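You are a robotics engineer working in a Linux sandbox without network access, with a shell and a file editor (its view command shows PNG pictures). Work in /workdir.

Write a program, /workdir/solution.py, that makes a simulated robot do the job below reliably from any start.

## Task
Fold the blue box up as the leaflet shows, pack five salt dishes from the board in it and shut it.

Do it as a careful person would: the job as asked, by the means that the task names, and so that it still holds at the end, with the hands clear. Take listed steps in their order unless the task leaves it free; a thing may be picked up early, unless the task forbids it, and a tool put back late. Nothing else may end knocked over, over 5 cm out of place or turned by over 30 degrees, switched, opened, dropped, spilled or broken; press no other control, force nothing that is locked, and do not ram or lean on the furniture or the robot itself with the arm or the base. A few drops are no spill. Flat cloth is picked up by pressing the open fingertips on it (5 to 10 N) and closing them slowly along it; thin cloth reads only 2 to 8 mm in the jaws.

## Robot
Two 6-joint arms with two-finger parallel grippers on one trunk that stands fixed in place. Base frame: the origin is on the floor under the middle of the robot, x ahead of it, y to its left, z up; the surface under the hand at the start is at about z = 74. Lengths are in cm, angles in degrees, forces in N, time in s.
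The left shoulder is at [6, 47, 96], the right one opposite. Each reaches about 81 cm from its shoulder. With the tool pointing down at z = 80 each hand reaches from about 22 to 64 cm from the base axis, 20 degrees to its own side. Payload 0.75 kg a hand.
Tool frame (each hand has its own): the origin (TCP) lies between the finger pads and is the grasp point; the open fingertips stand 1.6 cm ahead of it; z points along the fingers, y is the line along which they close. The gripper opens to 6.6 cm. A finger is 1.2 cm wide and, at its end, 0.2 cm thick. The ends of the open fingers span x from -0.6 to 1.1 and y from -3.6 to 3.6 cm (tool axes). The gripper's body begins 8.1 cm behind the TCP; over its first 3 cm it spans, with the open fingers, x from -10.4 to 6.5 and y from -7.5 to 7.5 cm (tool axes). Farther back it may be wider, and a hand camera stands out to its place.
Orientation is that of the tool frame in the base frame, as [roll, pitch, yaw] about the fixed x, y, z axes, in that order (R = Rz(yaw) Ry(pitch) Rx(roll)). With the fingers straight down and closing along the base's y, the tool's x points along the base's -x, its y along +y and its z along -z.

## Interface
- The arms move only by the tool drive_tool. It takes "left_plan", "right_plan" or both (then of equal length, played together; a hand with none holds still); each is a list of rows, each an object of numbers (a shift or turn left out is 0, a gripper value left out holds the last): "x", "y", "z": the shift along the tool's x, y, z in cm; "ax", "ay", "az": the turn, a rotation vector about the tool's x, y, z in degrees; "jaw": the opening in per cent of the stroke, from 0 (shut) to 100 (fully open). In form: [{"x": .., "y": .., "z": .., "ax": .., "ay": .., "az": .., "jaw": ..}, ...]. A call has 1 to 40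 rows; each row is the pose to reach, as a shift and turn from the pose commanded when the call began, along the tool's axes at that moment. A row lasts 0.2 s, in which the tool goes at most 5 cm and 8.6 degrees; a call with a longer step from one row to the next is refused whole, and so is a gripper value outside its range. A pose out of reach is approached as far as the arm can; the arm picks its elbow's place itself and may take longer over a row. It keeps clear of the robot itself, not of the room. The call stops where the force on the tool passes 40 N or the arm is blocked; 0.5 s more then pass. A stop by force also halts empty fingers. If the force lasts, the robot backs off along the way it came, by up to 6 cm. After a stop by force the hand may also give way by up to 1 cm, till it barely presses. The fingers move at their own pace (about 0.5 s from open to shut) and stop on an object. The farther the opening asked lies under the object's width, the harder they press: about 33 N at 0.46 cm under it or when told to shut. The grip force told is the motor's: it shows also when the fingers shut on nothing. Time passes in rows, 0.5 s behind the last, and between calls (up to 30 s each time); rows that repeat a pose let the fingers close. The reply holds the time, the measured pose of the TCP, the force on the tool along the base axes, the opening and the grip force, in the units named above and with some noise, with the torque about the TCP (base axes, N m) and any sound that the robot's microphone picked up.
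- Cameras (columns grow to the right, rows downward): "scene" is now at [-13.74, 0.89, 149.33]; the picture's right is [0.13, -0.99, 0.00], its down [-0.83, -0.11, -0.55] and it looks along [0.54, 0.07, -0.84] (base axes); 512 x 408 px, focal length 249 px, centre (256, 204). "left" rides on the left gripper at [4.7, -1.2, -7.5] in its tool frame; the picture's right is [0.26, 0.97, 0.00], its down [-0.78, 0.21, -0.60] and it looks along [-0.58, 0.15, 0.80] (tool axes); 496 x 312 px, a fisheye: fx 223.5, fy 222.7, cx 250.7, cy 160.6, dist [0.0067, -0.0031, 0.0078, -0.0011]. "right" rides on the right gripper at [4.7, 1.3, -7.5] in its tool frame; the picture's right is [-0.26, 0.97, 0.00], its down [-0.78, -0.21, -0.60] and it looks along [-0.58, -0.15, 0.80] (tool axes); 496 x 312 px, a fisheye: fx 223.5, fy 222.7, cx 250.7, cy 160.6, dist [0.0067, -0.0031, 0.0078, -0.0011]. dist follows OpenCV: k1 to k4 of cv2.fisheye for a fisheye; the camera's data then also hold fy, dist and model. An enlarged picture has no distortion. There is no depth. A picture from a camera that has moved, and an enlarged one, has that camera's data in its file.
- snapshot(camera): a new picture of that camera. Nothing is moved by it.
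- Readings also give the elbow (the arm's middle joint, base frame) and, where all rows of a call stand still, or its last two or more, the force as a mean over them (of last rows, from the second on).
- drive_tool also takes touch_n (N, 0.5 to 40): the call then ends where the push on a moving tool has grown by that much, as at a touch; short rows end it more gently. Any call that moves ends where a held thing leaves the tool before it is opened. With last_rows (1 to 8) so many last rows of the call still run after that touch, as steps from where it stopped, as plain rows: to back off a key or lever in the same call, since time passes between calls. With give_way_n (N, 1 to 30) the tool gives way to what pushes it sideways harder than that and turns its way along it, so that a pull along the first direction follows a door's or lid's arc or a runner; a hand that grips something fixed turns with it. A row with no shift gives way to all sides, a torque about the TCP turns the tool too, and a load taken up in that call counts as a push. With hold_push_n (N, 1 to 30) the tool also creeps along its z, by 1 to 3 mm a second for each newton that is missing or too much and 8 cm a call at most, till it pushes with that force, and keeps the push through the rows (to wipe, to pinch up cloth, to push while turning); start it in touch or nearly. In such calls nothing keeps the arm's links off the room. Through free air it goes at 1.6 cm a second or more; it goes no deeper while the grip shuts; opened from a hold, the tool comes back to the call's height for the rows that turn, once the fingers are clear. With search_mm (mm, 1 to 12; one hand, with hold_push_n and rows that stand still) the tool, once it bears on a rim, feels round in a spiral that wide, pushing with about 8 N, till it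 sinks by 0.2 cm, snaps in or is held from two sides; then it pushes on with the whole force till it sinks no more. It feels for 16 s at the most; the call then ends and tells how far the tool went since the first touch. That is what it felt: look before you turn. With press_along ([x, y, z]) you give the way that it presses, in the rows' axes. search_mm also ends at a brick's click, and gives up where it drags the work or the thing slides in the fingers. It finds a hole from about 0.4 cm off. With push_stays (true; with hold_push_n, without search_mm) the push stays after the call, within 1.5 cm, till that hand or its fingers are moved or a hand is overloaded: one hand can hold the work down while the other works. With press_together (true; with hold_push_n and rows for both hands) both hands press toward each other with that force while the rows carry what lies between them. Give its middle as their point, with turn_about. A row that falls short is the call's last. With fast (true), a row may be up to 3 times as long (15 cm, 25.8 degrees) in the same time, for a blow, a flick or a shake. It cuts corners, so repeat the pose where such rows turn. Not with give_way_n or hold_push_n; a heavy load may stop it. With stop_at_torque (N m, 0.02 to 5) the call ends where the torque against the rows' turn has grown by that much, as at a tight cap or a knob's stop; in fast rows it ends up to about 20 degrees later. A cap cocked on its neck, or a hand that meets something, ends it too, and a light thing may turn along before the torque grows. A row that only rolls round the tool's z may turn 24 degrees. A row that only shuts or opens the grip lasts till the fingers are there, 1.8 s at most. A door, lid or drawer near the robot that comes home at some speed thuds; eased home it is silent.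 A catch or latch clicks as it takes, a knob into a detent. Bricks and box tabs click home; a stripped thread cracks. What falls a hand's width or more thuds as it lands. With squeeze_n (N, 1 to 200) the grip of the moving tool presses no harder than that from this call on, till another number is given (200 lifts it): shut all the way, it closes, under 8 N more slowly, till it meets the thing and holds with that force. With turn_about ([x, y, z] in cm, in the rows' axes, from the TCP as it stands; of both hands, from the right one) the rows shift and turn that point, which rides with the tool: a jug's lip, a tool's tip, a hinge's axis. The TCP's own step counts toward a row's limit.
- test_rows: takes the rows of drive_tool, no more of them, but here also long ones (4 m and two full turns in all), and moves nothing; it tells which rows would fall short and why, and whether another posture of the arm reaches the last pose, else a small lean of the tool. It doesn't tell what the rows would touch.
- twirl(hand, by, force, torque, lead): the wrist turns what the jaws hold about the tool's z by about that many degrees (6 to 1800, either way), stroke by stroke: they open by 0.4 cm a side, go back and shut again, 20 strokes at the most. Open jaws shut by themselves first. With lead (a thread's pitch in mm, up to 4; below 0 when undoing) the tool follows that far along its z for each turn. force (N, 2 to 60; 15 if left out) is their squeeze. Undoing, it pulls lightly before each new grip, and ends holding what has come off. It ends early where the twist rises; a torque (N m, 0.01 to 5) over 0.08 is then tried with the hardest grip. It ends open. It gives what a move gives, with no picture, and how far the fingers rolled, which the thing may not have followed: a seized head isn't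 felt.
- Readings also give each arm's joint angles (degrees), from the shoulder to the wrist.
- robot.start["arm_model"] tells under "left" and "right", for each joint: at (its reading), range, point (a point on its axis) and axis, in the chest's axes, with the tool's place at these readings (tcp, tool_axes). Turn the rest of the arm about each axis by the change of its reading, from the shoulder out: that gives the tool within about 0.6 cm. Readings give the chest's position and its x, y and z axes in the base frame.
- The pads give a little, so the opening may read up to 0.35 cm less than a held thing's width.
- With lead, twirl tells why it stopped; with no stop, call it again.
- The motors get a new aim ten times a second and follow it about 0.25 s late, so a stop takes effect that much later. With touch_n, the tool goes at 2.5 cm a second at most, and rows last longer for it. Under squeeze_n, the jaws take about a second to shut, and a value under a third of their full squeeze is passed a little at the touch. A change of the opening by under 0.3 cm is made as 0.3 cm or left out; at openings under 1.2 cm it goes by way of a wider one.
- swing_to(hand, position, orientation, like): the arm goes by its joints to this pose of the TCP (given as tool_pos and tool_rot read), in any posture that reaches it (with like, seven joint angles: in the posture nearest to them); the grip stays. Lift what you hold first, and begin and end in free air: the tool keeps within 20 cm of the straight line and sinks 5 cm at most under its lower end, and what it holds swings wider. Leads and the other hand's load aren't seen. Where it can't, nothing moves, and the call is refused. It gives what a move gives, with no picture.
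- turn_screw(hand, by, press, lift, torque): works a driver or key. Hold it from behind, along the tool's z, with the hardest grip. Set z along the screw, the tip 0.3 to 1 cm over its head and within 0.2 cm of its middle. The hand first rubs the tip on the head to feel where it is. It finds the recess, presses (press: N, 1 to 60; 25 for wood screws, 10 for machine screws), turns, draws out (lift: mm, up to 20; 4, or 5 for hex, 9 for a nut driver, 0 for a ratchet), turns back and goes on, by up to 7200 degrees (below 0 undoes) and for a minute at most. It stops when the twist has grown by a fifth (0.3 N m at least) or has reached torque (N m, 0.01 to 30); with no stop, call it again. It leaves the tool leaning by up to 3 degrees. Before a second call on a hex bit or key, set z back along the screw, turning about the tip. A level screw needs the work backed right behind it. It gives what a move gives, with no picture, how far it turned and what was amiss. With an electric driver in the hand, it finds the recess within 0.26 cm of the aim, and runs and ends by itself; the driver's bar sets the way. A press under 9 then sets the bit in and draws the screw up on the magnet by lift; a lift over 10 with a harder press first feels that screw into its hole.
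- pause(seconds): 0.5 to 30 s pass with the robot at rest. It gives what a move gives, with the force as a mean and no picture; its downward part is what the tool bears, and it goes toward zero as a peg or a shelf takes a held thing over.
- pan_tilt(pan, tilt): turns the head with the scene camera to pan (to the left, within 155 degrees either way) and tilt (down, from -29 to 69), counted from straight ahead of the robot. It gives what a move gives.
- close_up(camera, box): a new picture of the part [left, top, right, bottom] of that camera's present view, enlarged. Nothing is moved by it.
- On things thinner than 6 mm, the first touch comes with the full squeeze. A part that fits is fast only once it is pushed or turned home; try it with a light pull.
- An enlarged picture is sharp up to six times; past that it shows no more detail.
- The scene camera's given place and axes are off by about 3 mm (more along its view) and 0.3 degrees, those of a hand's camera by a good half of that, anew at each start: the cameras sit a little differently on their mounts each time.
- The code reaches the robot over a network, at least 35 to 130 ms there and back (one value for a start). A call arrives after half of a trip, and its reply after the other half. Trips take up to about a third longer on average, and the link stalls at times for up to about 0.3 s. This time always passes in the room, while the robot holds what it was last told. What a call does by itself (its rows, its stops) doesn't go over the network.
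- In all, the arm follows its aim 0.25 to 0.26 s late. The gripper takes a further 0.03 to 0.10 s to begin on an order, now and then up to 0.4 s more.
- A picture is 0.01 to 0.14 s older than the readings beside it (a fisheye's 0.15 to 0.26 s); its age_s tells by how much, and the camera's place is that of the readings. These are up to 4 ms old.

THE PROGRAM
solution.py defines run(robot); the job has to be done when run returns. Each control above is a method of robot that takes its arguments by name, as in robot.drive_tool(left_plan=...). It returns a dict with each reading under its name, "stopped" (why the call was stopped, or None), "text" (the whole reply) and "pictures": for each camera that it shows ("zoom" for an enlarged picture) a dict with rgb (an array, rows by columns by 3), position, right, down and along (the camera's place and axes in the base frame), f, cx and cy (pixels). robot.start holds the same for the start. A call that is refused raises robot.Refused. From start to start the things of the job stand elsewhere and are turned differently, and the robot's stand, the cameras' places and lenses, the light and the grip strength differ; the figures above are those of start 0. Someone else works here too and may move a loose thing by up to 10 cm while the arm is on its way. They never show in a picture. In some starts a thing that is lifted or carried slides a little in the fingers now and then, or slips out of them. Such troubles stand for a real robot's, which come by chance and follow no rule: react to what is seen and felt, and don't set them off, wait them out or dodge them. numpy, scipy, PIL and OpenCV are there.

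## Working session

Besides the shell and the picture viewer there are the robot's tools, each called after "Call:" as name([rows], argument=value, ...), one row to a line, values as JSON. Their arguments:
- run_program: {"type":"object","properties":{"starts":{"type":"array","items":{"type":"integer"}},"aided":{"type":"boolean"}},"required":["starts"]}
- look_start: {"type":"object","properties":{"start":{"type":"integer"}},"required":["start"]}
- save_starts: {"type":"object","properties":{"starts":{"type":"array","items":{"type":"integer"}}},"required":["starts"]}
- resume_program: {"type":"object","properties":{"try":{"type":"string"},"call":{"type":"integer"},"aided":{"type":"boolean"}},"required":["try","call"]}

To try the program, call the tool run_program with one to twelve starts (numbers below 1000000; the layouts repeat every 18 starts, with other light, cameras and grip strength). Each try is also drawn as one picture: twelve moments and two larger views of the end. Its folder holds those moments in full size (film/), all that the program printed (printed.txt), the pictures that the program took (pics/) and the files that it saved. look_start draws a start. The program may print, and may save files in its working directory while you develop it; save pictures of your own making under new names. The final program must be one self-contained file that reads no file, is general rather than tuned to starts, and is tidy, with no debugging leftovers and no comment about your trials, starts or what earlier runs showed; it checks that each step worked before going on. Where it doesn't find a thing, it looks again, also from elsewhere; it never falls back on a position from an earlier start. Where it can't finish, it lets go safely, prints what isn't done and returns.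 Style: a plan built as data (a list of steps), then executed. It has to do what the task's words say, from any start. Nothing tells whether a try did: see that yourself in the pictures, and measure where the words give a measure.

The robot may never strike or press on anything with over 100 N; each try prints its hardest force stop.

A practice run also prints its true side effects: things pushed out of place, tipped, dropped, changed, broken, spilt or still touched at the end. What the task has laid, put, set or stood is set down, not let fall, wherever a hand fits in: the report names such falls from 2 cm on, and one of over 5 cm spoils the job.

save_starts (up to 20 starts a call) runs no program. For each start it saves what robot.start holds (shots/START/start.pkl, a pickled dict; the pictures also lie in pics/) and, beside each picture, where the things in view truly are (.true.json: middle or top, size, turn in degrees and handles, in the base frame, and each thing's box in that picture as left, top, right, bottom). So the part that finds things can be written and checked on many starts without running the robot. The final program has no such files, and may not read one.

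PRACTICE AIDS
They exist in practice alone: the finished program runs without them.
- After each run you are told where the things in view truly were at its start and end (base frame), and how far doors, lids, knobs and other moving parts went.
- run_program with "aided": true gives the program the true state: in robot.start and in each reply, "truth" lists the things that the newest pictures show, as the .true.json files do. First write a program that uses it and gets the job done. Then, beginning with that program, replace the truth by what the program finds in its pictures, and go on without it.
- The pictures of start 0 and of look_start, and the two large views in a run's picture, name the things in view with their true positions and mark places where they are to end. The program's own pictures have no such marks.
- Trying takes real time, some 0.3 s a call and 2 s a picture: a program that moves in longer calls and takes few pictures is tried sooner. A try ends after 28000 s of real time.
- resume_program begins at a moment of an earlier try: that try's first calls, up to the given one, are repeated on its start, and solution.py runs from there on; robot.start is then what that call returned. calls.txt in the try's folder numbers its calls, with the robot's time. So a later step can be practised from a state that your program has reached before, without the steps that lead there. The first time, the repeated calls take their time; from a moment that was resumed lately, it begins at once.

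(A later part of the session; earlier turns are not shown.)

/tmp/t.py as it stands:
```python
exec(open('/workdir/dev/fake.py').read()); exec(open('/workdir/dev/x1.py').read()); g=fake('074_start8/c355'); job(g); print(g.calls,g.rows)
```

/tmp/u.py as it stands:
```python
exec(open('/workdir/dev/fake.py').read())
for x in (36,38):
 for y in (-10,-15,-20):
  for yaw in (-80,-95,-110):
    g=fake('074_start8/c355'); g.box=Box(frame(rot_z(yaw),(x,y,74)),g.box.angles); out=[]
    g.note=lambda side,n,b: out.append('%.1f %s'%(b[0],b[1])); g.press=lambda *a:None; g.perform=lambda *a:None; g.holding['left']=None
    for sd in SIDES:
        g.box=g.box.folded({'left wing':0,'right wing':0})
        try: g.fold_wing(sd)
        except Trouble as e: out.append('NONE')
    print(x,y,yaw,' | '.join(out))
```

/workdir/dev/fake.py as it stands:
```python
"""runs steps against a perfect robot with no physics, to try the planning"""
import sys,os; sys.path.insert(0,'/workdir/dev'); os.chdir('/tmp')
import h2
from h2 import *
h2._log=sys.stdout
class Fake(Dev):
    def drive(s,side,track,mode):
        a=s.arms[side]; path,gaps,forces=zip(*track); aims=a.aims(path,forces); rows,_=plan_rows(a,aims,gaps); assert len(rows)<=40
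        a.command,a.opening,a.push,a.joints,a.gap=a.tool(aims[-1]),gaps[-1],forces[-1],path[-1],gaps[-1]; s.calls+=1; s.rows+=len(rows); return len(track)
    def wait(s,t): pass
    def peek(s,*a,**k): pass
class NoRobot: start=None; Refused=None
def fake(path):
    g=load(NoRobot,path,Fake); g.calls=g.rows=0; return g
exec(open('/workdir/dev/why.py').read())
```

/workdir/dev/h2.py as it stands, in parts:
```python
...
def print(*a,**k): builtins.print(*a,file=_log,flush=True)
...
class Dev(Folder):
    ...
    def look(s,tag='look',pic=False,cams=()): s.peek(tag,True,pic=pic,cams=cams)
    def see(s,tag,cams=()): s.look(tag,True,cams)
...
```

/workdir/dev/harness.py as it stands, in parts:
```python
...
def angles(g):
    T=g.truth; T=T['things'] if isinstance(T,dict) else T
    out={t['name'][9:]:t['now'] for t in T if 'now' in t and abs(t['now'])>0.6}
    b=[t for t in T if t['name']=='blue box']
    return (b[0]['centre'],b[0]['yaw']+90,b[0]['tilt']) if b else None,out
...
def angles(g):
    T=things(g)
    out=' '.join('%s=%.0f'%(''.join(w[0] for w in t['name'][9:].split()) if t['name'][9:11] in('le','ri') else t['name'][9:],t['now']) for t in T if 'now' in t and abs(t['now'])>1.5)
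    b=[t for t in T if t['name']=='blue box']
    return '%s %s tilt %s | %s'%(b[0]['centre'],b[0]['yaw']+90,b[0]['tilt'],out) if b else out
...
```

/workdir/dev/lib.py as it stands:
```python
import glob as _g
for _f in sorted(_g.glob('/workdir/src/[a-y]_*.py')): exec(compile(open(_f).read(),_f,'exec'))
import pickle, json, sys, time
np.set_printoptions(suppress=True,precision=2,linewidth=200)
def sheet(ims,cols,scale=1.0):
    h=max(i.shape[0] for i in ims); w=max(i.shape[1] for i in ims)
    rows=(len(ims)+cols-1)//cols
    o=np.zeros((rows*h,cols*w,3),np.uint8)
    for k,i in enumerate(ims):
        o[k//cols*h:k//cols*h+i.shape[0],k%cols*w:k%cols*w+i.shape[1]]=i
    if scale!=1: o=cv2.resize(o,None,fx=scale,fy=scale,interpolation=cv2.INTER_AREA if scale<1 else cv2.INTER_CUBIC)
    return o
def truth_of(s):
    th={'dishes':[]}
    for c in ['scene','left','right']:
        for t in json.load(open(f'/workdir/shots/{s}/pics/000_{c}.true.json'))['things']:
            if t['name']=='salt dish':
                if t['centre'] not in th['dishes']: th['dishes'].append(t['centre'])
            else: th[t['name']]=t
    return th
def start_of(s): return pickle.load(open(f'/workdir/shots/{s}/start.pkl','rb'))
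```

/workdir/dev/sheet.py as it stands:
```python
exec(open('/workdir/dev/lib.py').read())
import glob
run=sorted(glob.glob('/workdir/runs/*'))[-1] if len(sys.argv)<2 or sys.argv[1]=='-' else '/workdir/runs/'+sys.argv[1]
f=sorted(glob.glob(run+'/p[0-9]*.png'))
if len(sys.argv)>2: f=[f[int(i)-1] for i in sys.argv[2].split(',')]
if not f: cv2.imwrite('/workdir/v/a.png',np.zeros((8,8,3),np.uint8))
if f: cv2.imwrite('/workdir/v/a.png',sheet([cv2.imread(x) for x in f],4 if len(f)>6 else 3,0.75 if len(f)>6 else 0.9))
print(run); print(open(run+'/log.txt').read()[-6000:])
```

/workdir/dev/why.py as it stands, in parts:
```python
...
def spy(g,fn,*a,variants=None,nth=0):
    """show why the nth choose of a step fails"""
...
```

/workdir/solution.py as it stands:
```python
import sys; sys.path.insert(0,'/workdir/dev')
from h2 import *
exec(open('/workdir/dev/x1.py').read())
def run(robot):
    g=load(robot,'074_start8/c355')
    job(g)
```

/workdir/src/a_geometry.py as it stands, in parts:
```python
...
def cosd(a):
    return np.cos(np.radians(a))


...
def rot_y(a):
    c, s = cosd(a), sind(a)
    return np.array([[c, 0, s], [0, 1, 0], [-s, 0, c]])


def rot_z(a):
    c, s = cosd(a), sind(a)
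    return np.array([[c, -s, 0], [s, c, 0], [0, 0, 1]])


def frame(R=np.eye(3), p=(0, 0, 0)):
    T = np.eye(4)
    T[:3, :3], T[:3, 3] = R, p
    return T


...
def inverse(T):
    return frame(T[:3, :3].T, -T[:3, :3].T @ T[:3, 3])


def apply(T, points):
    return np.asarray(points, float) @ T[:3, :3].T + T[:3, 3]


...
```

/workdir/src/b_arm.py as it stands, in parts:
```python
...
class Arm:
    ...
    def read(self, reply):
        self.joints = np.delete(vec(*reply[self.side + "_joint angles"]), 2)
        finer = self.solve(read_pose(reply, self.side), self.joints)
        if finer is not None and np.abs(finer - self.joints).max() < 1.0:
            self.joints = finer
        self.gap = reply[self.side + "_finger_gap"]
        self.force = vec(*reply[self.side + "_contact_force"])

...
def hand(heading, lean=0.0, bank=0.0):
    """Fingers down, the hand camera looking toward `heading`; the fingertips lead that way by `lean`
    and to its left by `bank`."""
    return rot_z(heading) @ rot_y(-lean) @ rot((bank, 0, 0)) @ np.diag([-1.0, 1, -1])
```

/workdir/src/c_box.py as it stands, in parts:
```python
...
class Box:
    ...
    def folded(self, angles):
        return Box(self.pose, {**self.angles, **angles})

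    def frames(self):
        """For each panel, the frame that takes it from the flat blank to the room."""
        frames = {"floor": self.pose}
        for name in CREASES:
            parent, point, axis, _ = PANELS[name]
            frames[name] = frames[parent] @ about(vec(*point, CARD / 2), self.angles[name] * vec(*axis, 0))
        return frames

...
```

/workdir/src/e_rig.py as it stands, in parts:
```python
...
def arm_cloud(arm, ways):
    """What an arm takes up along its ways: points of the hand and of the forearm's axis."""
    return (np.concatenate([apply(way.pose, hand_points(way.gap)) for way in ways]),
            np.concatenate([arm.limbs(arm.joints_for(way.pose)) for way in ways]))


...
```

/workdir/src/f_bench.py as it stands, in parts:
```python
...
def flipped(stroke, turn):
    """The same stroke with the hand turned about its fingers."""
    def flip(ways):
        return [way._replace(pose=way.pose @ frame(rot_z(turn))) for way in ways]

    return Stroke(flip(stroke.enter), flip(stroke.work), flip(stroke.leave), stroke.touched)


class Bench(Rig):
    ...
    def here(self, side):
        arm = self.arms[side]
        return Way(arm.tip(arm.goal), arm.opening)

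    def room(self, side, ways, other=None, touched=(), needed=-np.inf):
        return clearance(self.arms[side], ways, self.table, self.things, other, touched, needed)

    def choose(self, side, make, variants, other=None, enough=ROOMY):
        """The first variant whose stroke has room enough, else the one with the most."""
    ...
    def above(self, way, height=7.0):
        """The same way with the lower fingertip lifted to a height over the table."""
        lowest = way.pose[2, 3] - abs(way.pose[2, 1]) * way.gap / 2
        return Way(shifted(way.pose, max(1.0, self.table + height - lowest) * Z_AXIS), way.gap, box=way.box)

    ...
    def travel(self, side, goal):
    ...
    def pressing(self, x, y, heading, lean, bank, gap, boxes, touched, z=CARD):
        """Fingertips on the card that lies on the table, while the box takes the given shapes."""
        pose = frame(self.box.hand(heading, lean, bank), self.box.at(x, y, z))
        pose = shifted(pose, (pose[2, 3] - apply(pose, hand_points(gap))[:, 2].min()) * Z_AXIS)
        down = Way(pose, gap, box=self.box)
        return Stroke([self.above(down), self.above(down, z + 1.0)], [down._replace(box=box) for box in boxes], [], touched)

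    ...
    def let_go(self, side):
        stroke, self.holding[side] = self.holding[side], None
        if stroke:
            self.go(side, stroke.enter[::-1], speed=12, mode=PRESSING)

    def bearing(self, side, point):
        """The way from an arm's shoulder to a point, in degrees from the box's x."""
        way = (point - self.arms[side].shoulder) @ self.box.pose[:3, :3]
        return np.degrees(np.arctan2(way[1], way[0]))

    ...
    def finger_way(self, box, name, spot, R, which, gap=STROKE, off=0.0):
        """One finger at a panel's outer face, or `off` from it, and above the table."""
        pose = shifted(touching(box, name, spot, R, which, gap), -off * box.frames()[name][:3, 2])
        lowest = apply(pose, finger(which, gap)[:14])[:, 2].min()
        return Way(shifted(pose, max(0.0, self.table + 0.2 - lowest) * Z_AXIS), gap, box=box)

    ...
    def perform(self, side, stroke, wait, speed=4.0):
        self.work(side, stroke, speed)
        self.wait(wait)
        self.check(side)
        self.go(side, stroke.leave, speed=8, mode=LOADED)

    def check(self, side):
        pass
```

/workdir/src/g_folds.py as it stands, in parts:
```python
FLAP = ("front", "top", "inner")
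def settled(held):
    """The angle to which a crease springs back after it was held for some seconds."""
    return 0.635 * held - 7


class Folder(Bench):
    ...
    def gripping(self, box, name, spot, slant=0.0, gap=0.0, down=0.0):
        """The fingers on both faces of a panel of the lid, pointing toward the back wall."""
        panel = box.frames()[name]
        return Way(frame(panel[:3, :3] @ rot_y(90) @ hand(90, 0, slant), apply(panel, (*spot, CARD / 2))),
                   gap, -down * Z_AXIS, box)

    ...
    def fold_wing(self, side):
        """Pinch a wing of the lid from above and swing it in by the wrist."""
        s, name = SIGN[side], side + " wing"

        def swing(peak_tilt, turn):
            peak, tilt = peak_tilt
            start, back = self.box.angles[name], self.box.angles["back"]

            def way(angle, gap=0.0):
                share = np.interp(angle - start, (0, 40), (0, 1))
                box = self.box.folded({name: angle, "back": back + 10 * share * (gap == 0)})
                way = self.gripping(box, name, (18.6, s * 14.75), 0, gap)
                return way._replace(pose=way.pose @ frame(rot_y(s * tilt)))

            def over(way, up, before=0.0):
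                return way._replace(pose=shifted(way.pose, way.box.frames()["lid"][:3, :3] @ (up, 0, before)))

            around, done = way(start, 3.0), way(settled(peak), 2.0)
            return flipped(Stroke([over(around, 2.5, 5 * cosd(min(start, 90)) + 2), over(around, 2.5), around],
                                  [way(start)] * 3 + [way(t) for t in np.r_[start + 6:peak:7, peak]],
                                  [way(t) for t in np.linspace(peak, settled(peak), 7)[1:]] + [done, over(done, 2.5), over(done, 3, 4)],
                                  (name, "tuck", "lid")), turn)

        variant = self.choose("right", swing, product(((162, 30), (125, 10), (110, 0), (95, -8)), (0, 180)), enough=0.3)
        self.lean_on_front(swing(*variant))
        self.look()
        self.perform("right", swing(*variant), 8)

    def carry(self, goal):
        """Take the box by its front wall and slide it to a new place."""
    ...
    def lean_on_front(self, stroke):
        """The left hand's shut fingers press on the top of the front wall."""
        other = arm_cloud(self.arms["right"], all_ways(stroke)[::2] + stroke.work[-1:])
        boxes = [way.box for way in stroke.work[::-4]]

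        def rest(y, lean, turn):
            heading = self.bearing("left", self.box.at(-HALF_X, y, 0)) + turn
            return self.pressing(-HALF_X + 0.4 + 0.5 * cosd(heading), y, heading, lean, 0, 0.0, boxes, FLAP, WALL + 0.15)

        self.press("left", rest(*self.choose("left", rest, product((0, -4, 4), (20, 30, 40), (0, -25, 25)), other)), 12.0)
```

```bash
cd /workdir; python3 - <<'EOF'
s=open('src/g_folds.py').read()
s=s.replace('''box = self.box.folded({name: angle, "back": back + 10 * share * (gap == 0)})''','''box = self.box.folded({name: angle, "back": back + 10 * share * (gap == 0), "tuck": min(0.0, 125 - angle)})''')
s=s.replace("(162, 30)","(164, 30)").replace("(18.6, s * 14.75)","(18.8, s * 14.8)").replace("(95, -8)), (0, 180)), enough=0.3)","(95, -8)), (90 - 90 * s, 90 + 90 * s)), enough=0.6)")
open('src/g_folds.py','w').write(s)
EOF
python3 /tmp/u.py; cat > dev/x1.py <<'EOF'
def job(g):
    g.focus=(4,3,7); g.mag=4; g.watch=('left wing',)
    g.carry(frame(rot_z(-100),(37,-15,74))); g.see('carried')
    g.fold_wing('left'); g.box=g.box.folded({'left wing':90}); g.see('swung',('right',))
EOF
python3 /tmp/t.py
```

```text
36 -10 -80 0.6 ((110, 0), 0) | 1.2 (0, 20, 0) | 1.5 ((125, 10), 180) | 1.4 (4, 20, 0)
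36 -10 -95 1.0 ((125, 10), 0) | 1.5 (-4, 20, 0) | 1.5 ((125, 10), 180) | 1.5 (4, 20, 0)
36 -10 -110 1.5 ((125, 10), 0) | 1.5 (-4, 20, -25) | 1.1 ((125, 10), 180) | 1.3 (4, 20, 0)
36 -15 -80 1.5 ((110, 0), 0) | 1.1 (0, 20, 0) | 1.5 ((125, 10), 180) | 1.1 (4, 30, 0)
36 -15 -95 1.5 ((125, 10), 0) | 1.5 (-4, 20, 0) | 1.5 ((125, 10), 180) | 1.2 (4, 30, 0)
36 -15 -110 1.5 ((125, 10), 0) | 1.5 (-4, 20, -25) | 1.1 ((125, 10), 180) | 1.5 (4, 40, 0)
36 -20 -80 1.3 ((125, 10), 0) | 1.5 (-4, 30, 0) | 0.8 ((125, 10), 180) | 1.5 (4, 40, 0)
36 -20 -95 1.5 ((125, 10), 0) | 1.5 (-4, 30, 0) | 1.1 ((125, 10), 180) | 1.3 (4, 40, 0)
36 -20 -110 1.5 ((125, 10), 0) | 1.1 (-4, 30, -25) | 1.1 ((125, 10), 180) | 0.1 (0, 40, 0)
38 -10 -80 1.4 ((95, -8), 0) | 1.5 (0, 20, 0) | 1.5 ((125, 10), 180) | 1.5 (4, 20, 0)
38 -10 -95 1.5 ((110, 0), 0) | 1.3 (0, 20, -25) | 1.5 ((125, 10), 180) | 1.5 (4, 20, 0)
38 -10 -110 1.5 ((125, 10), 0) | 1.5 (-4, 20, -25) | 1.3 ((125, 10), 180) | 1.1 (4, 30, 0)
38 -15 -80 0.9 ((110, 0), 0) | 1.5 (0, 30, 0) | 1.5 ((125, 10), 180) | 1.2 (4, 30, 0)
38 -15 -95 1.5 ((125, 10), 0) | 1.5 (-4, 20, 0) | 1.5 ((125, 10), 180) | 1.3 (4, 30, 0)
38 -15 -110 1.5 ((125, 10), 0) | 1.5 (-4, 20, -25) | 1.3 ((125, 10), 180) | 1.5 (4, 40, 0)
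38 -20 -80 1.5 ((110, 0), 0) | 1.5 (0, 40, 0) | 1.4 ((125, 10), 180) | 1.5 (4, 40, 0)
38 -20 -95 1.5 ((125, 10), 0) | 1.4 (-4, 30, 0) | 1.5 ((125, 10), 180) | 0.6 (4, 40, 0)
38 -20 -110 1.5 ((125, 10), 0) | 1.0 (-4, 30, 0) | 1.3 ((125, 10), 180) | 0.1 (0, 40, 0)
   right slide 1.5 [-3, 5]
   right swing 1.5 [[125, 10], 0]
   left rest 1.3 [-4, 20, 0]
15 222
```

```bash
cd /workdir; python3 - <<'EOF'
exec(open('/workdir/dev/fake.py').read()); g=fake('074_start8/c355')
g.box=Box(frame(rot_z(-100),(37,-15,74)),g.box.angles)
spy(g,g.fold_wing,'left',variants=[((164,30),0),((164,30),180)])
EOF
```

```text
variant ((164, 30), 0)
0 [ 20.  62.  23.  25. 116.  37.] {'ease': -0.9, 'things': -0.4}
7 [ 19.  55.  41.  14. 110.  19.] {'ease': 0.4, 'things': -0.3}
8 [ 21.  59.  35.  11. 115.  15.] {'ease': -0.3, 'things': -0.4}
9 [ 23.  63.  26.   7. 120.  10.] {'ease': -0.8, 'things': -0.3}
10 no IK
11 no IK
12 no IK
13 no IK
14 [ 32.  64.  26. -11. 120. -20.] {'ease': -0.8}
15 [ 33.  60.  33. -13. 115. -25.] {'ease': -0.4}
16 [ 35.  57.  40. -15. 111. -30.] {'ease': 0.2}
17 [ 36.  53.  46. -17. 106. -35.] {'ease': 0.8}
25 [ 42.  30.  89. -32.  68. -69.] {'body': 0.8}
26 [ 42.  27.  94. -33.  63. -73.] {'body': 0.4}
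27 [ 42.  25.  98. -35.  58. -78.] {'body': 0.4}
28 [ 42.  22. 102. -36.  53. -83.] {'body': 0.5}
29 [ 41.  21. 104. -36.  51. -85.] {'body': 0.7}
30 [ 42.  25.  97. -35.  59. -77.] {'body': 0.3}
31 [ 42.  29.  90. -32.  67. -70.] {'body': 0.7}
variant ((164, 30), 180)
0 [  20.   59.   28.   25.  114. -144.] {'ease': -0.7}
7 [  19.   54.   44.   14.  109. -162.] {'ease': 0.7}
8 [  21.   57.   38.   11.  113. -165.] {'ease': 0.0}
9 [  23.   60.   31.    7.  118. -170.] {'ease': -0.5}
10 [  25.   65.   23.    3.  123. -175.] {'ease': -1.2}
11 no IK
12 [ 29.  68.  16.  -5. 127. 172.] {'ease': -1.8}
13 [ 30.  64.  24.  -8. 122. 166.] {'ease': -0.9}
14 [ 32.  61.  30. -11. 118. 160.] {'ease': -0.6}
15 [ 33.  58.  36. -13. 114. 155.] {'ease': -0.1}
16 [ 35.  55.  42. -15. 110. 150.] {'ease': 0.4}
25 [ 42.  30.  89. -32.  68. 111.] {'body': 0.8}
26 [ 42.  27.  93. -33.  63. 106.] {'body': 0.8}
27 [ 42.  25.  98. -35.  58. 101.] {'body': 0.9}
30 [ 42.  25.  97. -35.  59. 102.] {'body': 0.9}
31 [ 42.  29.  90. -32.  67. 110.] {'body': 0.7}
```

```bash
cd /workdir; python3 - <<'EOF'
s=open('src/g_folds.py').read()
s=s.replace("def swing(peak_tilt, turn):\n            peak, tilt = peak_tilt","def swing(tilt, turn, peak=164):")
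s=s.replace("frame(rot_y(s * tilt))","frame(rot_y(s * np.interp(angle, (70, 125), (tilt, 30))))")
s=s.replace("product(((164, 30), (125, 10), (110, 0), (95, -8)), (90 - 90 * s, 90 + 90 * s)), enough=0.6)","product((30, 20, 10, 0), (90 - 90 * s, 90 + 90 * s)), enough=0.6)")
s=s.replace('''"tuck": min(0.0, 125 - angle)})''','''"tuck": min(0.0, 150 - 1.3 * angle)})''')
open('src/g_folds.py','w').write(s)
EOF
python3 /tmp/u.py;python3 /tmp/t.py
```

```text
36 -10 -80 0.6 (0, 0) | 0.6 (-4, 40, 25) | 0.8 (30, 180) | -0.1 (4, 40, -25)
36 -10 -95 0.8 (10, 0) | 0.7 (-4, 40, 25) | 0.8 (30, 180) | NONE
36 -10 -110 0.8 (20, 0) | 0.4 (-4, 40, 25) | 0.8 (30, 180) | NONE
36 -15 -80 0.8 (0, 0) | 0.6 (-4, 40, 25) | 0.8 (20, 180) | -0.0 (4, 40, -25)
36 -15 -95 0.8 (10, 0) | 0.7 (-4, 40, 25) | 0.8 (30, 180) | NONE
36 -15 -110 0.8 (30, 0) | 0.4 (-4, 40, 25) | 0.8 (30, 180) | NONE
36 -20 -80 0.8 (10, 0) | 0.5 (-4, 40, 25) | 0.8 (10, 180) | -0.0 (4, 40, -25)
36 -20 -95 0.8 (20, 0) | 0.8 (-4, 40, 25) | 0.8 (10, 180) | NONE
36 -20 -110 0.8 (30, 0) | 0.7 (-4, 40, 0) | 0.8 (30, 180) | NONE
38 -10 -80 NONE | 0.8 (30, 180) | -0.1 (4, 40, -25)
38 -10 -95 0.8 (0, 0) | 0.6 (-4, 40, 25) | 0.8 (30, 180) | NONE
38 -10 -110 0.8 (10, 0) | 0.4 (-4, 40, 25) | 0.8 (30, 180) | NONE
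38 -15 -80 0.8 (0, 0) | 0.6 (-4, 40, 25) | 0.8 (20, 180) | -0.1 (4, 40, -25)
38 -15 -95 0.8 (10, 0) | 0.7 (-4, 40, 25) | 0.8 (30, 180) | NONE
38 -15 -110 0.8 (20, 0) | 0.8 (-4, 40, 0) | 0.8 (30, 180) | NONE
38 -20 -80 0.8 (0, 0) | 0.6 (-4, 40, 25) | 0.8 (10, 180) | -0.0 (4, 40, -25)
38 -20 -95 0.8 (10, 0) | 0.7 (-4, 40, 25) | 0.8 (20, 180) | NONE
38 -20 -110 0.8 (30, 0) | 0.7 (-4, 40, 0) | 0.8 (30, 180) | NONE
   right slide 1.5 [-3, 5]
   right swing 0.7 [20, 0]
   left rest 0.6 [-4, 40, 25]
15 239
```

```bash
cd /workdir; python3 - <<'EOF'
s=open('src/g_folds.py').read()
s=s.replace('''        def rest(y, lean, turn):
            heading = self.bearing("left", self.box.at(-HALF_X, y, 0)) + turn
            return self.pressing(-HALF_X + 0.4 + 0.5 * cosd(heading), y, heading, lean, 0, 0.0, boxes, FLAP, WALL + 0.15)
''','''        def rest(spin, y, lean, turn):
            heading = self.bearing("left", self.box.at(-HALF_X, y, 0)) + turn
            return flipped(self.pressing(-HALF_X + 0.4 + 0.5 * cosd(heading), y, heading, lean, 0, 0.0, boxes, FLAP,
                                         WALL + 0.15), spin)
''').replace("product((0, -4, 4), (20, 30, 40), (0, -25, 25))","product((0, 90, -90), (0, -5, 5, -9, 9), (25, 40), (0, -25, 25))")
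open('src/g_folds.py','w').write(s)
EOF
python3 /tmp/u.py;python3 /tmp/t.py
```

```text
36 -10 -80 0.6 (0, 0) | 0.9 (0, -9, 40, -25) | 0.8 (30, 180) | 1.5 (0, 9, 40, -25)
36 -10 -95 0.8 (10, 0) | 1.2 (0, -5, 40, 25) | 0.8 (30, 180) | 1.5 (-90, 9, 40, -25)
36 -10 -110 0.8 (20, 0) | 1.5 (0, -9, 40, -25) | 0.8 (30, 180) | 0.8 (-90, 9, 40, -25)
36 -15 -80 0.8 (0, 0) | 1.4 (90, -9, 40, -25) | 0.8 (20, 180) | 1.5 (0, 9, 40, -25)
36 -15 -95 0.8 (10, 0) | 1.3 (0, -5, 40, 25) | 0.8 (30, 180) | 1.1 (-90, 9, 40, -25)
36 -15 -110 0.8 (30, 0) | 1.5 (0, -9, 40, -25) | 0.8 (30, 180) | -0.2 (-90, 9, 40, 0)
36 -20 -80 0.8 (10, 0) | 1.4 (90, -9, 40, -25) | 0.8 (10, 180) | 1.3 (-90, 9, 40, 0)
36 -20 -95 0.8 (20, 0) | 1.3 (0, -5, 40, 25) | 0.8 (10, 180) | -0.3 (-90, 5, 40, -25)
36 -20 -110 0.8 (30, 0) | 1.2 (0, -5, 40, 0) | 0.8 (30, 180) | NONE
38 -10 -80 NONE | 0.8 (30, 180) | 1.5 (0, 9, 40, -25)
38 -10 -95 0.8 (0, 0) | 1.2 (0, -5, 40, 25) | 0.8 (30, 180) | 1.5 (-90, 9, 40, -25)
38 -10 -110 0.8 (10, 0) | 1.5 (0, -9, 40, -25) | 0.8 (30, 180) | 0.6 (-90, 9, 40, -25)
38 -15 -80 0.8 (0, 0) | 1.0 (0, -5, 40, 25) | 0.8 (20, 180) | 1.5 (0, 9, 40, -25)
38 -15 -95 0.8 (10, 0) | 1.2 (0, -5, 40, 25) | 0.8 (30, 180) | 0.3 (-90, 9, 40, 0)
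38 -15 -110 0.8 (20, 0) | 1.5 (0, -9, 40, -25) | 0.8 (30, 180) | NONE
38 -20 -80 0.8 (0, 0) | 1.4 (90, -5, 40, 25) | 0.8 (10, 180) | 0.5 (-90, 9, 40, 0)
38 -20 -95 0.8 (10, 0) | 1.3 (0, -5, 40, 25) | 0.8 (20, 180) | NONE
38 -20 -110 0.8 (30, 0) | 1.2 (0, -5, 40, 0) | 0.8 (30, 180) | NONE
   right slide 1.5 [-3, 5]
   right swing 0.7 [20, 0]
   left rest 1.2 [0, -5, 40, 25]
15 239
```

Call:
resume_program(try="074_start8", call=355, aided=true)

```text
start 8: the program ran to its end; ended at 792 s after 26 calls; force stops 0; side effects: gift box roll is still touched; picture: runs/075_start8/film.png
truly, at the start (base frame, cm): blue box middle [35.4, -13.8, 74.1], turned -86.0 degrees; salt dish middle [46.4, 22.6, 76.4], turned -100.0 degrees; blue box inside top [35.6, -13.8, 74.3], turned -86.0 degrees; salt dish middle [33.2, 17.3, 76.4], turned -100.0 degrees; salt dish middle [38.5, 24.0, 76.4], turned -100.0 degrees; salt dish middle [41.1, 15.8, 76.4], turned -100.0 degrees; salt dish middle [30.6, 25.5, 76.4], turned -100.0 degrees; board middle [37.8, 20.3, 74.6], turned -100.0 degrees; blue box left side middle [34.2, 1.3, 74.1], turned to 0.0 degrees (shut 90.0, open 0.0); blue box left back ear middle [42.3, 1.9, 74.1], turned to 0.0 degrees (shut 90.0, open 0.0); blue box left front ear middle [26.0, 0.6, 74.1], turned to 0.0 degrees (shut 90.0, open 0.0); blue box back wall middle [43.5, -13.1, 74.1], turned to -0.0 degrees (shut 90.0, open 0.0); blue box front wall middle [27.3, -14.4, 74.1], turned to -0.0 degrees (shut 90.0, open 0.0); blue box wall top middle [25.0, -14.6, 74.1], turned to -0.0 degrees (shut 90.0, open 0.0); blue box inner wall middle [22.8, -14.8, 74.1], turned to 0.0 degrees (shut 90.0, open 0.0); blue box left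 lid wing middle [50.3, 1.6, 74.1], turned to 0.0 degrees (shut 90.0, open 0.0)
truly, at the end (base frame, cm): blue box middle [36.9, -14.5, 74.3], turned 171.0 degrees; salt dish middle [46.4, 22.6, 76.4], turned -100.0 degrees; blue box inside top [36.8, -14.7, 74.4], turned 171.0 degrees; salt dish middle [41.1, 15.8, 76.4], turned -100.0 degrees; salt dish middle [30.6, 25.5, 76.4], turned -100.0 degrees; blue box wall top middle [37.8, -8.7, 78.1], turned to 85.2 degrees (shut 90.0, open 0.0); blue box inner wall middle [37.8, -9.1, 76.2], turned to 93.7 degrees (shut 90.0, open 0.0); blue box front wall middle [37.9, -8.4, 76.1], turned to 89.2 degrees (shut 90.0, open 0.0); blue box left lid wing middle [48.0, -24.8, 83.3], turned to 89.4 degrees (shut 90.0, open 0.0); blue box right side middle [23.9, -12.4, 76.2], turned to 90.4 degrees (shut 90.0, open 0.0); blue box right back ear middle [25.2, -18.5, 76.3], turned to 89.8 degrees (shut 90.0, open 0.0); blue box lid flap middle [35.1, -25.2, 89.9], turned to -1.4 degrees (shut 90.0, open 0.0); blue box left back ear middle [46.7, -22.2, 76.3], turned to 86.2 degrees (shut 90.0, open 0.0); blue box back wall middle [35.6, -22.0, 75.8], turned to 44.5 degrees (shut 90.0, open 0.0); blue box lid middle [35.3, -24.1, 82.8], turned to 35.6 degrees (shut 90.0, open 0.0); blue box left side middle [49.8, -16.6, 76.3], turned to 90.4 degrees (shut 90.0, open 0.0)
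truly, parts that move: blue box left side turns from 90 (shut) to 0 (open) degrees: 0 at the start, 0 to 90.4 on the way, 90.4 at the end; blue box left back ear turns from 90 (shut) to 0 (open) degrees: 0 at the start, 0 to 86.4 on the way, 86.2 at the end; blue box left front ear turns from 90 (shut) to 0 (open) degrees: 0 at the start, 0 to 0 on the way, 0 at the end; blue box back wall turns from 90 (shut) to 0 (open) degrees: -0 at the start, -0 to 46.3 on the way, 44.5 at the end; blue box front wall turns from 90 (shut) to 0 (open) degrees: -0 at the start, -0 to 90.4 on the way, 89.2 at the end; blue box wall top turns from 90 (shut) to 0 (open) degrees: -0 at the start, -0 to 85.2 on the way, 85.2 at the end; blue box inner wall turns from 90 (shut) to 0 (open) degrees: 0 at the start, 0 to 99.1 on the way, 93.7 at the end; blue box left lid wing turns from 90 (shut) to 0 (open) degrees: 0 at the start, 0 to 150.4 on the way, 89.4 at the end
```

```bash
cd /workdir; python3 dev/sheet.py
```

```text
/workdir/runs/075_start8
   right slide 1.5 [-3, 5]
[363] held [36.8, -14.9] 260 tilt 0 | front=90 top=82 inner=99 back=42 lid=38 lbe=86 rs=90 rbe=90 rw=88 tip [0.32 7.03 1.28] F [-10. -13.   4.] gap 0.84
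[365] carried [36.8, -14.9] 260 tilt 0 | ls=90
   right swing 0.8 [20, 0]
   left rest 1.1 [0, -5, 40, 25]
[371] look [36.8, -14.9] 260 tilt 1 | 
[378] held [36.8, -14.6] 260 tilt 2 | top=85 inner=94 back=46 lid=33 tuck=-10 lw=150 tip [ 8.53 10.88 11.99] F [ 9.  4. -6.] gap 0.46
[381] swung [36.9, -14.5] 261 tilt 1 | back=44 lid=36 lw=89
```

View /workdir/v/a.png

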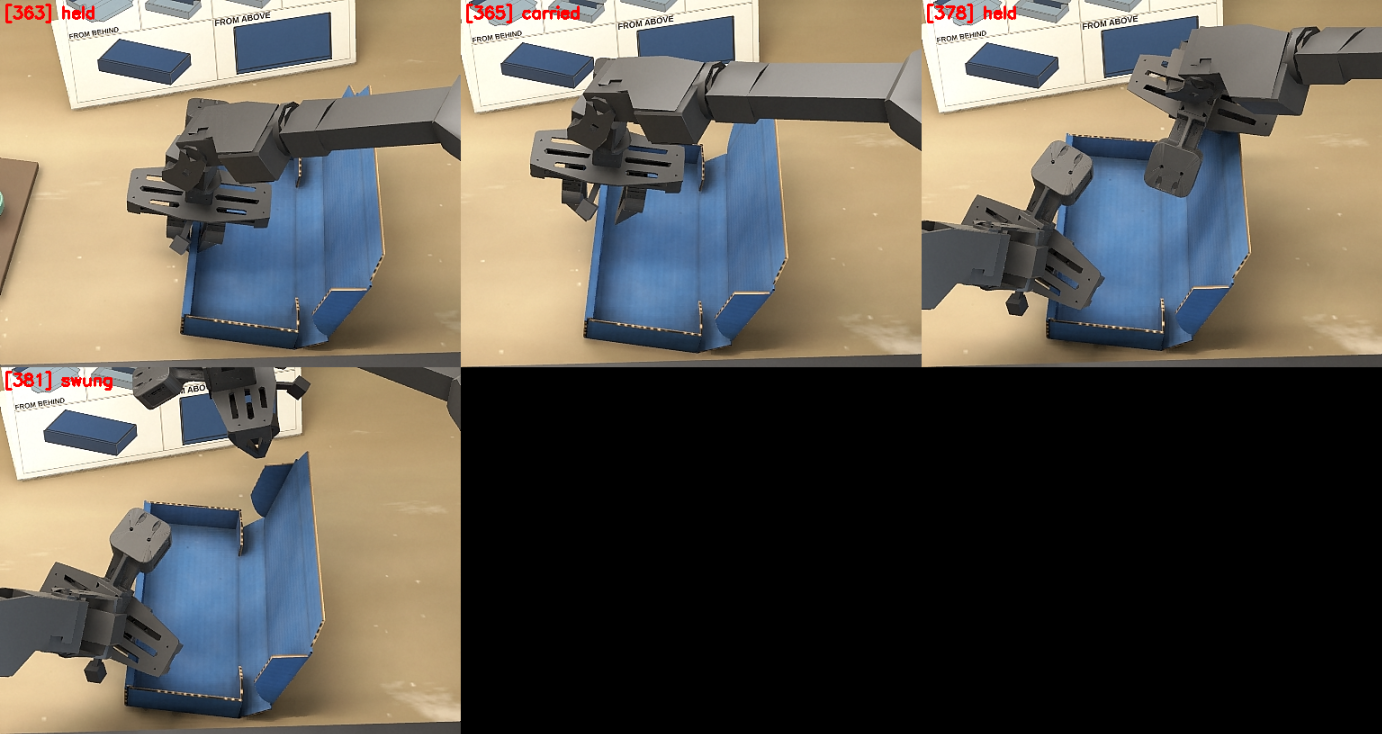

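```bash
cd /workdir; cat >> src/g_folds.py <<'EOF'

    def fold_tuck(self):
        """Pinch the lid's front flap and turn it inward, drawing the lid back to give the hand room."""
        def turning(shape, y, lean, turn):
            peak, low = shape
            back, lid, start = [self.box.angles[name] for name in ("back", "lid", "tuck")]

            def way(angle, share, gap=0.0, lead=0.0):
                share = 1 + share * (low / (back + lid) - 1)
                box = self.box.folded({"back": share * back, "lid": share * lid, "tuck": angle})
                way = self.gripping(box, "tuck", (LID_END + 0.9, y), -lead, gap)
                return way._replace(pose=way.pose @ frame(rot_y(-lean)))

            around, done = way(start, 0, 2.6), way(settled(peak), 0.4, 2.2)
            over, off = [way._replace(pose=way.pose @ frame(p=(0, 0, -4))) for way in (around, done)]
            return flipped(Stroke([self.above(over, 21), over, around],
                                  [way(start, 0)] * 3 + [way(start + t * (peak - start), t ** 2, 0, 5) for t in np.linspace(0, 1, 14)[1:]],
                                  [way(peak + t * (settled(peak) - peak), 1 - 0.6 * t) for t in np.linspace(0, 1, 7)[1:]]
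                                  + [done, off], ("tuck", "lid")), turn)

        variant = self.choose("right", turning, product(((115, 45), (115, 35), (115, 25), (105, 25)), (4, -4), (0, 15), (0, 180)))
        self.lean_on_front(turning(*variant))
        self.look()
        self.perform("right", turning(*variant), 6, speed=6)
EOF
cat > dev/x1.py <<'EOF'
def job(g):
    g.focus=(4,0,7); g.mag=4; g.watch=('back','lid','tuck'); g.every=6
    g.fold_tuck(); g.box=g.box.folded({'tuck':65}); g.see('turned',('right',))
EOF
sed -i 's#074_start8/c355#075_start8/c381#' solution.py /tmp/t.py; python3 /tmp/t.py;  python3 - <<'EOF'
exec(open('/workdir/dev/fake.py').read()); g=fake('075_start8/c381')
spy(g,g.fold_tuck,variants=[((115,35),4,0,0),((115,35),4,15,0)])
EOF
```

```text
   right turning 1.5 [[115, 45], 4, 0, 0]
   left rest 1.1 [0, -5, 40, -25]
10 102
variant ((115, 35), 4, 0, 0)
variant ((115, 35), 4, 15, 0)
```

Call:
resume_program(try="075_start8", call=381, aided=true)

```text
start 8: the program ran to its end; ended at 826 s after 20 calls; force stops 0; side effects: gift box roll is still touched; picture: runs/076_start8/film.png
truly, at the start (base frame, cm): blue box middle [35.4, -13.8, 74.1], turned -86.0 degrees; salt dish middle [46.4, 22.6, 76.4], turned -100.0 degrees; blue box inside top [35.6, -13.8, 74.3], turned -86.0 degrees; salt dish middle [33.2, 17.3, 76.4], turned -100.0 degrees; salt dish middle [38.5, 24.0, 76.4], turned -100.0 degrees; salt dish middle [41.1, 15.8, 76.4], turned -100.0 degrees; salt dish middle [30.6, 25.5, 76.4], turned -100.0 degrees; board middle [37.8, 20.3, 74.6], turned -100.0 degrees; blue box left side middle [34.2, 1.3, 74.1], turned to 0.0 degrees (shut 90.0, open 0.0); blue box left back ear middle [42.3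, 1.9, 74.1], turned to 0.0 degrees (shut 90.0, open 0.0); blue box left front ear middle [26.0, 0.6, 74.1], turned to 0.0 degrees (shut 90.0, open 0.0); blue box back wall middle [43.5, -13.1, 74.1], turned to -0.0 degrees (shut 90.0, open 0.0); blue box front wall middle [27.3, -14.4, 74.1], turned to -0.0 degrees (shut 90.0, open 0.0); blue box wall top middle [25.0, -14.6, 74.1], turned to -0.0 degrees (shut 90.0, open 0.0); blue box inner wall middle [22.8, -14.8, 74.1], turned to 0.0 degrees (shut 90.0, open 0.0); blue box left lid wing middle [50.3, 1.6, 74.1], turned to 0.0 degrees (shut 90.0, open 0.0)
truly, at the end (base frame, cm): blue box middle [36.8, -14.6, 74.2], turned 170.0 degrees; blue box inside top [36.8, -14.7, 74.3], turned 170.0 degrees; salt dish middle [33.2, 17.3, 76.4], turned -100.0 degrees; salt dish middle [38.5, 24.0, 76.4], turned -100.0 degrees; salt dish middle [41.1, 15.8, 76.4], turned -100.0 degrees; salt dish middle [30.6, 25.5, 76.4], turned -100.0 degrees; blue box wall top middle [37.8, -8.8, 78.1], turned to 85.3 degrees (shut 90.0, open 0.0); blue box inner wall middle [37.7, -9.2, 76.2], turned to 93.6 degrees (shut 90.0, open 0.0); blue box front wall middle [37.8, -8.5, 76.1], turned to 89.2 degrees (shut 90.0, open 0.0); blue box lid flap middle [34.6, -27.9, 87.5], turned to 66.7 degrees (shut 90.0, open 0.0); blue box right side middle [23.9, -12.4, 76.1], turned to 90.4 degrees (shut 90.0, open 0.0); blue box lid middle [34.8, -26.4, 81.3], turned to 32.1 degrees (shut 90.0, open 0.0); blue box left lid wing middle [47.5, -27.4, 82.2], turned to 89.4 degrees (shut 90.0, open 0.0); blue box right back ear middle [25.1, -18.5, 76.1], turned to 89.7 degrees (shut 90.0, open 0.0); blue box back wall middle [35.5, -22.3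, 75.2], turned to 31.3 degrees (shut 90.0, open 0.0); blue box left back ear middle [46.6, -22.3, 76.1], turned to 85.1 degrees (shut 90.0, open 0.0)
truly, parts that move: blue box left side turns from 90 (shut) to 0 (open) degrees: 0 at the start, 0 to 90.4 on the way, 90.4 at the end; blue box left back ear turns from 90 (shut) to 0 (open) degrees: 0 at the start, 0 to 86.4 on the way, 85.1 at the end; blue box left front ear turns from 90 (shut) to 0 (open) degrees: 0 at the start, 0 to 0 on the way, 0 at the end; blue box back wall turns from 90 (shut) to 0 (open) degrees: -0 at the start, -0 to 46.3 on the way, 31.3 at the end; blue box front wall turns from 90 (shut) to 0 (open) degrees: -0 at the start, -0 to 89.6 on the way, 89.2 at the end; blue box wall top turns from 90 (shut) to 0 (open) degrees: -0 at the start, -0 to 85.3 on the way, 85.3 at the end; blue box inner wall turns from 90 (shut) to 0 (open) degrees: 0 at the start, 0 to 99 on the way, 93.6 at the end; blue box left lid wing turns from 90 (shut) to 0 (open) degrees: 0 at the start, 0 to 150.4 on the way, 89.4 at the end
```

```bash
cd /workdir; python3 dev/sheet.py
```

```text
/workdir/runs/076_start8
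   right turning 1.5 [[115, 45], 4, 0, 0]
   left rest 1.1 [0, -5, 40, -25]
[387] look [36.9, -14.5] 261 tilt 0 | front=89 top=85 inner=94 back=43 lid=36 ls=90 lbe=86 lw=89 rs=90 rbe=90
[392] [42. 35. 25.] [36.8, -14.6] 260 tilt 1 | back=40 lid=38 tuck=22 rw=88 tip [11.19  3.94 14.58] F [-13.  -8.  -3.] gap 0.25
[394] [34. 28. 79.] [36.8, -14.6] 260 tilt 0 | back=28 tuck=78 tip [13.68  3.93 12.7 ] F [-14. -12.   4.] gap 0.23
[396] [ 25.  20. 115.] [36.8, -14.6] 260 tilt 0 | back=20 lid=29 tuck=113 tip [16.54  3.95 10.22] F [-8. -5.  4.] gap 0.21
[398] held [36.8, -14.6] 260 tilt 0 |  tip [16.58  3.96 10.17] F [-6. -3.  5.] gap 0.21
[401] turned [36.8, -14.6] 260 tilt 0 | back=31 lid=32 tuck=67
```

View /workdir/v/a.png

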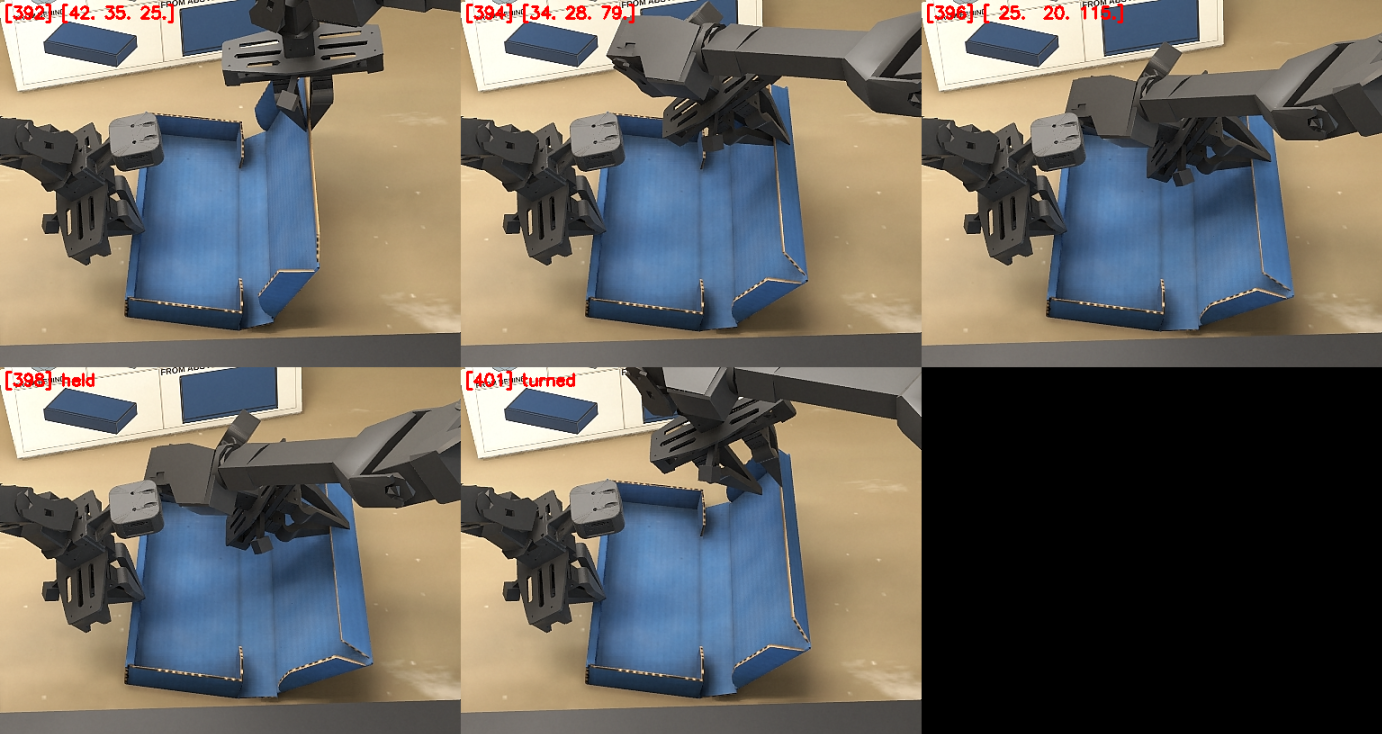

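```bash
cd /workdir; cat >> src/g_folds.py <<'EOF'

    def lid_way(self, back, lid, lean, turn, off=0.0):
        """One finger on the lid's outer face, the other behind the back wall as soon as it gets there."""
        box = self.box.folded({"back": back, "lid": lid})
        spot = apply(inverse(box.pose) @ box.frames()["lid"], (BEND_X + 5.7, 0, -off))
        bank = min(58.0, np.degrees(np.arccos(np.clip((HALF_X + CARD / 2 - spot[0]) / STROKE, 0, 1))))
        R = hand(90, lean, bank)
        return Way(box.pose @ frame(R, spot - R[:, 1] * STROKE / 2) @ frame(rot_z(turn)), STROKE, box=box)

    def shut_lid(self):
        """The right hand brings the lid down and backs the hinge, the left one guides the flap in."""
        back, lid, tuck = [self.box.angles[name] for name in ("back", "lid", "tuck")]

        def lowering(lean, turn):
            first = self.lid_way(back, lid, lean, turn, 1.2)
            behind = first._replace(pose=first.pose @ frame(p=(0, 0, -3)))
            shapes = np.r_[np.linspace((back, lid), (90, 50), 10), np.linspace((90, 56), (90, 90), 7)]
            work = [self.lid_way(*shape, lean, turn) for shape in shapes]
            return Stroke([self.above(behind, 8), behind, first], work, [self.above(work[-1], 9)], ("lid", "back"))

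        def guiding(lean, turn, y):
            def way(lid, tuck, off=0.0):
                box = self.box.folded({"back": 90, "lid": lid, "tuck": tuck})
                return self.finger_way(box, "tuck", (LID_END + 1.7, y), box.hand(turn, lean), 1, 0.0, off)

            first, last = way(68, tuck, 1.5), way(78, 92, 2.5)
            return Stroke([self.above(first, 10), first], [way(68, t) for t in np.linspace(tuck, 101, 6)]
                          + [way(t, 101 - 0.4 * (t - 68)) for t in (71, 74, 77)], [last, self.above(last, 10)], ("tuck", "lid"))

        variant = self.choose("right", lowering, product((0, 15, -15), (0, 180)))
        stroke = lowering(*variant)
        self.lean_on_front(stroke._replace(work=stroke.work[:10]))
        self.look()
        self.travel("right", stroke.enter[0])
        self.go("right", stroke.enter[1:], settle=1)
        self.go("right", stroke.work[:5], speed=4, mode=LOADED)
        self.check("right")
        self.go("right", stroke.work[5:10], speed=4, mode=LOADED)
        self.check("right")
        self.box = stroke.work[9].box
        self.let_go("left")
        self.go("right", [self.lid_way(90, t, *variant) for t in (56, 62, 68)], speed=3, mode=LOADED, settle=1)
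        self.check("right")
        self.box = self.box.folded({"lid": 68})
        other = arm_cloud(self.arms["right"], [self.here("right")])
        guide = guiding(*self.choose("left", guiding, product((50, 42), (30, 15, 45, 0), (0, -3)), other))
        self.travel("left", guide.enter[0])
        self.go("left", guide.enter[1:], settle=1)
        self.go("left", guide.work[:6], speed=2, mode=LOADED)
        self.check("left")
        self.go("left", guide.work[6:], speed=2, mode=LOADED)
        self.check("left")
        self.go("right", [self.lid_way(90, t, *variant) for t in (73, 79)], speed=2, mode=PRESSING)
        self.check("right")
        self.go("left", guide.leave, mode=PRESSING)
        self.check("right")
        self.go("right", [self.lid_way(90, t, *variant) for t in (84, 90)], speed=2, mode=PRESSING)
        self.check("right")
        self.go("right", [self.lid_way(90, 90, *variant)._replace(force=-8 * Z_AXIS)], speed=2, mode=PRESSING)
        self.wait(8)
        self.check("right")
        self.go("right", stroke.leave, mode=PRESSING)
EOF
cat > dev/x1.py <<'EOF'
def job(g):
    g.focus=(2,0,5); g.mag=4.5
    g.shut_lid(); g.see('shut',('right',))
EOF
sed -i 's#075_start8/c381#076_start8/c401#' solution.py /tmp/t.py; python3 /tmp/t.py;  python3 - <<'EOF'
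exec(open('/workdir/dev/fake.py').read()); g=fake('076_start8/c401')
for s in ((31,32),(90,50),(90,68),(90,90)):
    w=g.lid_way(*s,0,0); L=inverse(g.box.pose)@w.pose; print(apply(L,[(0,3.3,0),(0,-3.3,0)]).round(2).tolist(),L[:3,2].round(2))
EOF
```

```text
   right lowering 1.5 [0, 0]
   left rest 1.5 [0, 0, 40, -25]
   left guiding 1.4 [50, 15, 0]
20 123
[[12.23, 0.0, 7.19], [15.73, 0.0, 1.59]] [-0.85  0.   -0.53]
[[1.86, 0.0, 7.85], [6.27, 0.0, 2.95]] [-0.74  0.   -0.67]
[[0.91, 0.0, 6.35], [6.27, -0.0, 2.51]] [-0.58  0.   -0.81]
[[0.44, 0.0, 4.22], [6.28, -0.0, 1.14]] [-0.47  0.   -0.88]
```

Call:
resume_program(try="076_start8", call=401, aided=true)

```text
start 8: the program ran to its end; ended at 874 s after 36 calls; force stops 0; side effects: gift box lid is still touched; picture: runs/077_start8/film.png
truly, at the start (base frame, cm): blue box middle [35.4, -13.8, 74.1], turned -86.0 degrees; salt dish middle [46.4, 22.6, 76.4], turned -100.0 degrees; blue box inside top [35.6, -13.8, 74.3], turned -86.0 degrees; salt dish middle [33.2, 17.3, 76.4], turned -100.0 degrees; salt dish middle [38.5, 24.0, 76.4], turned -100.0 degrees; salt dish middle [41.1, 15.8, 76.4], turned -100.0 degrees; salt dish middle [30.6, 25.5, 76.4], turned -100.0 degrees; board middle [37.8, 20.3, 74.6], turned -100.0 degrees; blue box left side middle [34.2, 1.3, 74.1], turned to 0.0 degrees (shut 90.0, open 0.0); blue box left back ear middle [42.3, 1.9, 74.1], turned to 0.0 degrees (shut 90.0, open 0.0); blue box left front ear middle [26.0, 0.6, 74.1], turned to 0.0 degrees (shut 90.0, open 0.0); blue box back wall middle [43.5, -13.1, 74.1], turned to -0.0 degrees (shut 90.0, open 0.0); blue box front wall middle [27.3, -14.4, 74.1], turned to -0.0 degrees (shut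 90.0, open 0.0); blue box wall top middle [25.0, -14.6, 74.1], turned to -0.0 degrees (shut 90.0, open 0.0); blue box inner wall middle [22.8, -14.8, 74.1], turned to 0.0 degrees (shut 90.0, open 0.0); blue box left lid wing middle [50.3, 1.6, 74.1], turned to 0.0 degrees (shut 90.0, open 0.0)
truly, at the end (base frame, cm): blue box middle [37.5, -8.9, 74.1], turned 171.0 degrees; salt dish middle [46.4, 22.6, 76.4], turned -100.0 degrees; blue box inside top [37.4, -9.0, 74.3], turned 171.0 degrees; salt dish middle [33.2, 17.3, 76.4], turned -100.0 degrees; salt dish middle [38.5, 24.0, 76.4], turned -100.0 degrees; salt dish middle [41.1, 15.8, 76.4], turned -100.0 degrees; salt dish middle [30.6, 25.5, 76.4], turned -100.0 degrees; blue box lid middle [36.4, -15.7, 82.7], turned to 53.5 degrees (shut 90.0, open 0.0); blue box lid flap middle [36.7, -13.7, 89.6], turned to -1.1 degrees (shut 90.0, open 0.0); blue box wall top middle [38.4, -3.1, 78.1], turned to 85.3 degrees (shut 90.0, open 0.0); blue box back wall middle [36.3, -16.1, 75.7], turned to 53.1 degrees (shut 90.0, open 0.0); blue box inner wall middle [38.3, -3.5, 76.2], turned to 93.6 degrees (shut 90.0, open 0.0); blue box front wall middle [38.4, -2.8, 76.1], turned to 89.2 degrees (shut 90.0, open 0.0); blue box left lid wing middle [49.2, -16.2, 82.5], turned to 88.5 degrees (shut 90.0, open 0.0); blue box right lid wing middle [24.0, -12.3, 82.5], turned to 88.6 degrees (shut 90.0, open 0.0); blue box right front ear middle [27.8, -1.5, 76.0], turned to 89.5 degrees (shut 90.0, open 0.0)
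truly, parts that move: blue box left side turns from 90 (shut) to 0 (open) degrees: 0 at the start, 0 to 91 on the way, 91 at the end; blue box left back ear turns from 90 (shut) to 0 (open) degrees: 0 at the start, 0 to 90.6 on the way, 87.5 at the end; blue box left front ear turns from 90 (shut) to 0 (open) degrees: 0 at the start, 0 to 0 on the way, 0 at the end; blue box back wall turns from 90 (shut) to 0 (open) degrees: -0 at the start, -0 to 89.3 on the way, 53.1 at the end; blue box front wall turns from 90 (shut) to 0 (open) degrees: -0 at the start, -0 to 89.3 on the way, 89.2 at the end; blue box wall top turns from 90 (shut) to 0 (open) degrees: -0 at the start, -0 to 85.3 on the way, 85.3 at the end; blue box inner wall turns from 90 (shut) to 0 (open) degrees: 0 at the start, 0 to 93.7 on the way, 93.6 at the end; blue box left lid wing turns from 90 (shut) to 0 (open) degrees: 0 at the start, 0 to 89.4 on the way, 88.5 at the end
```

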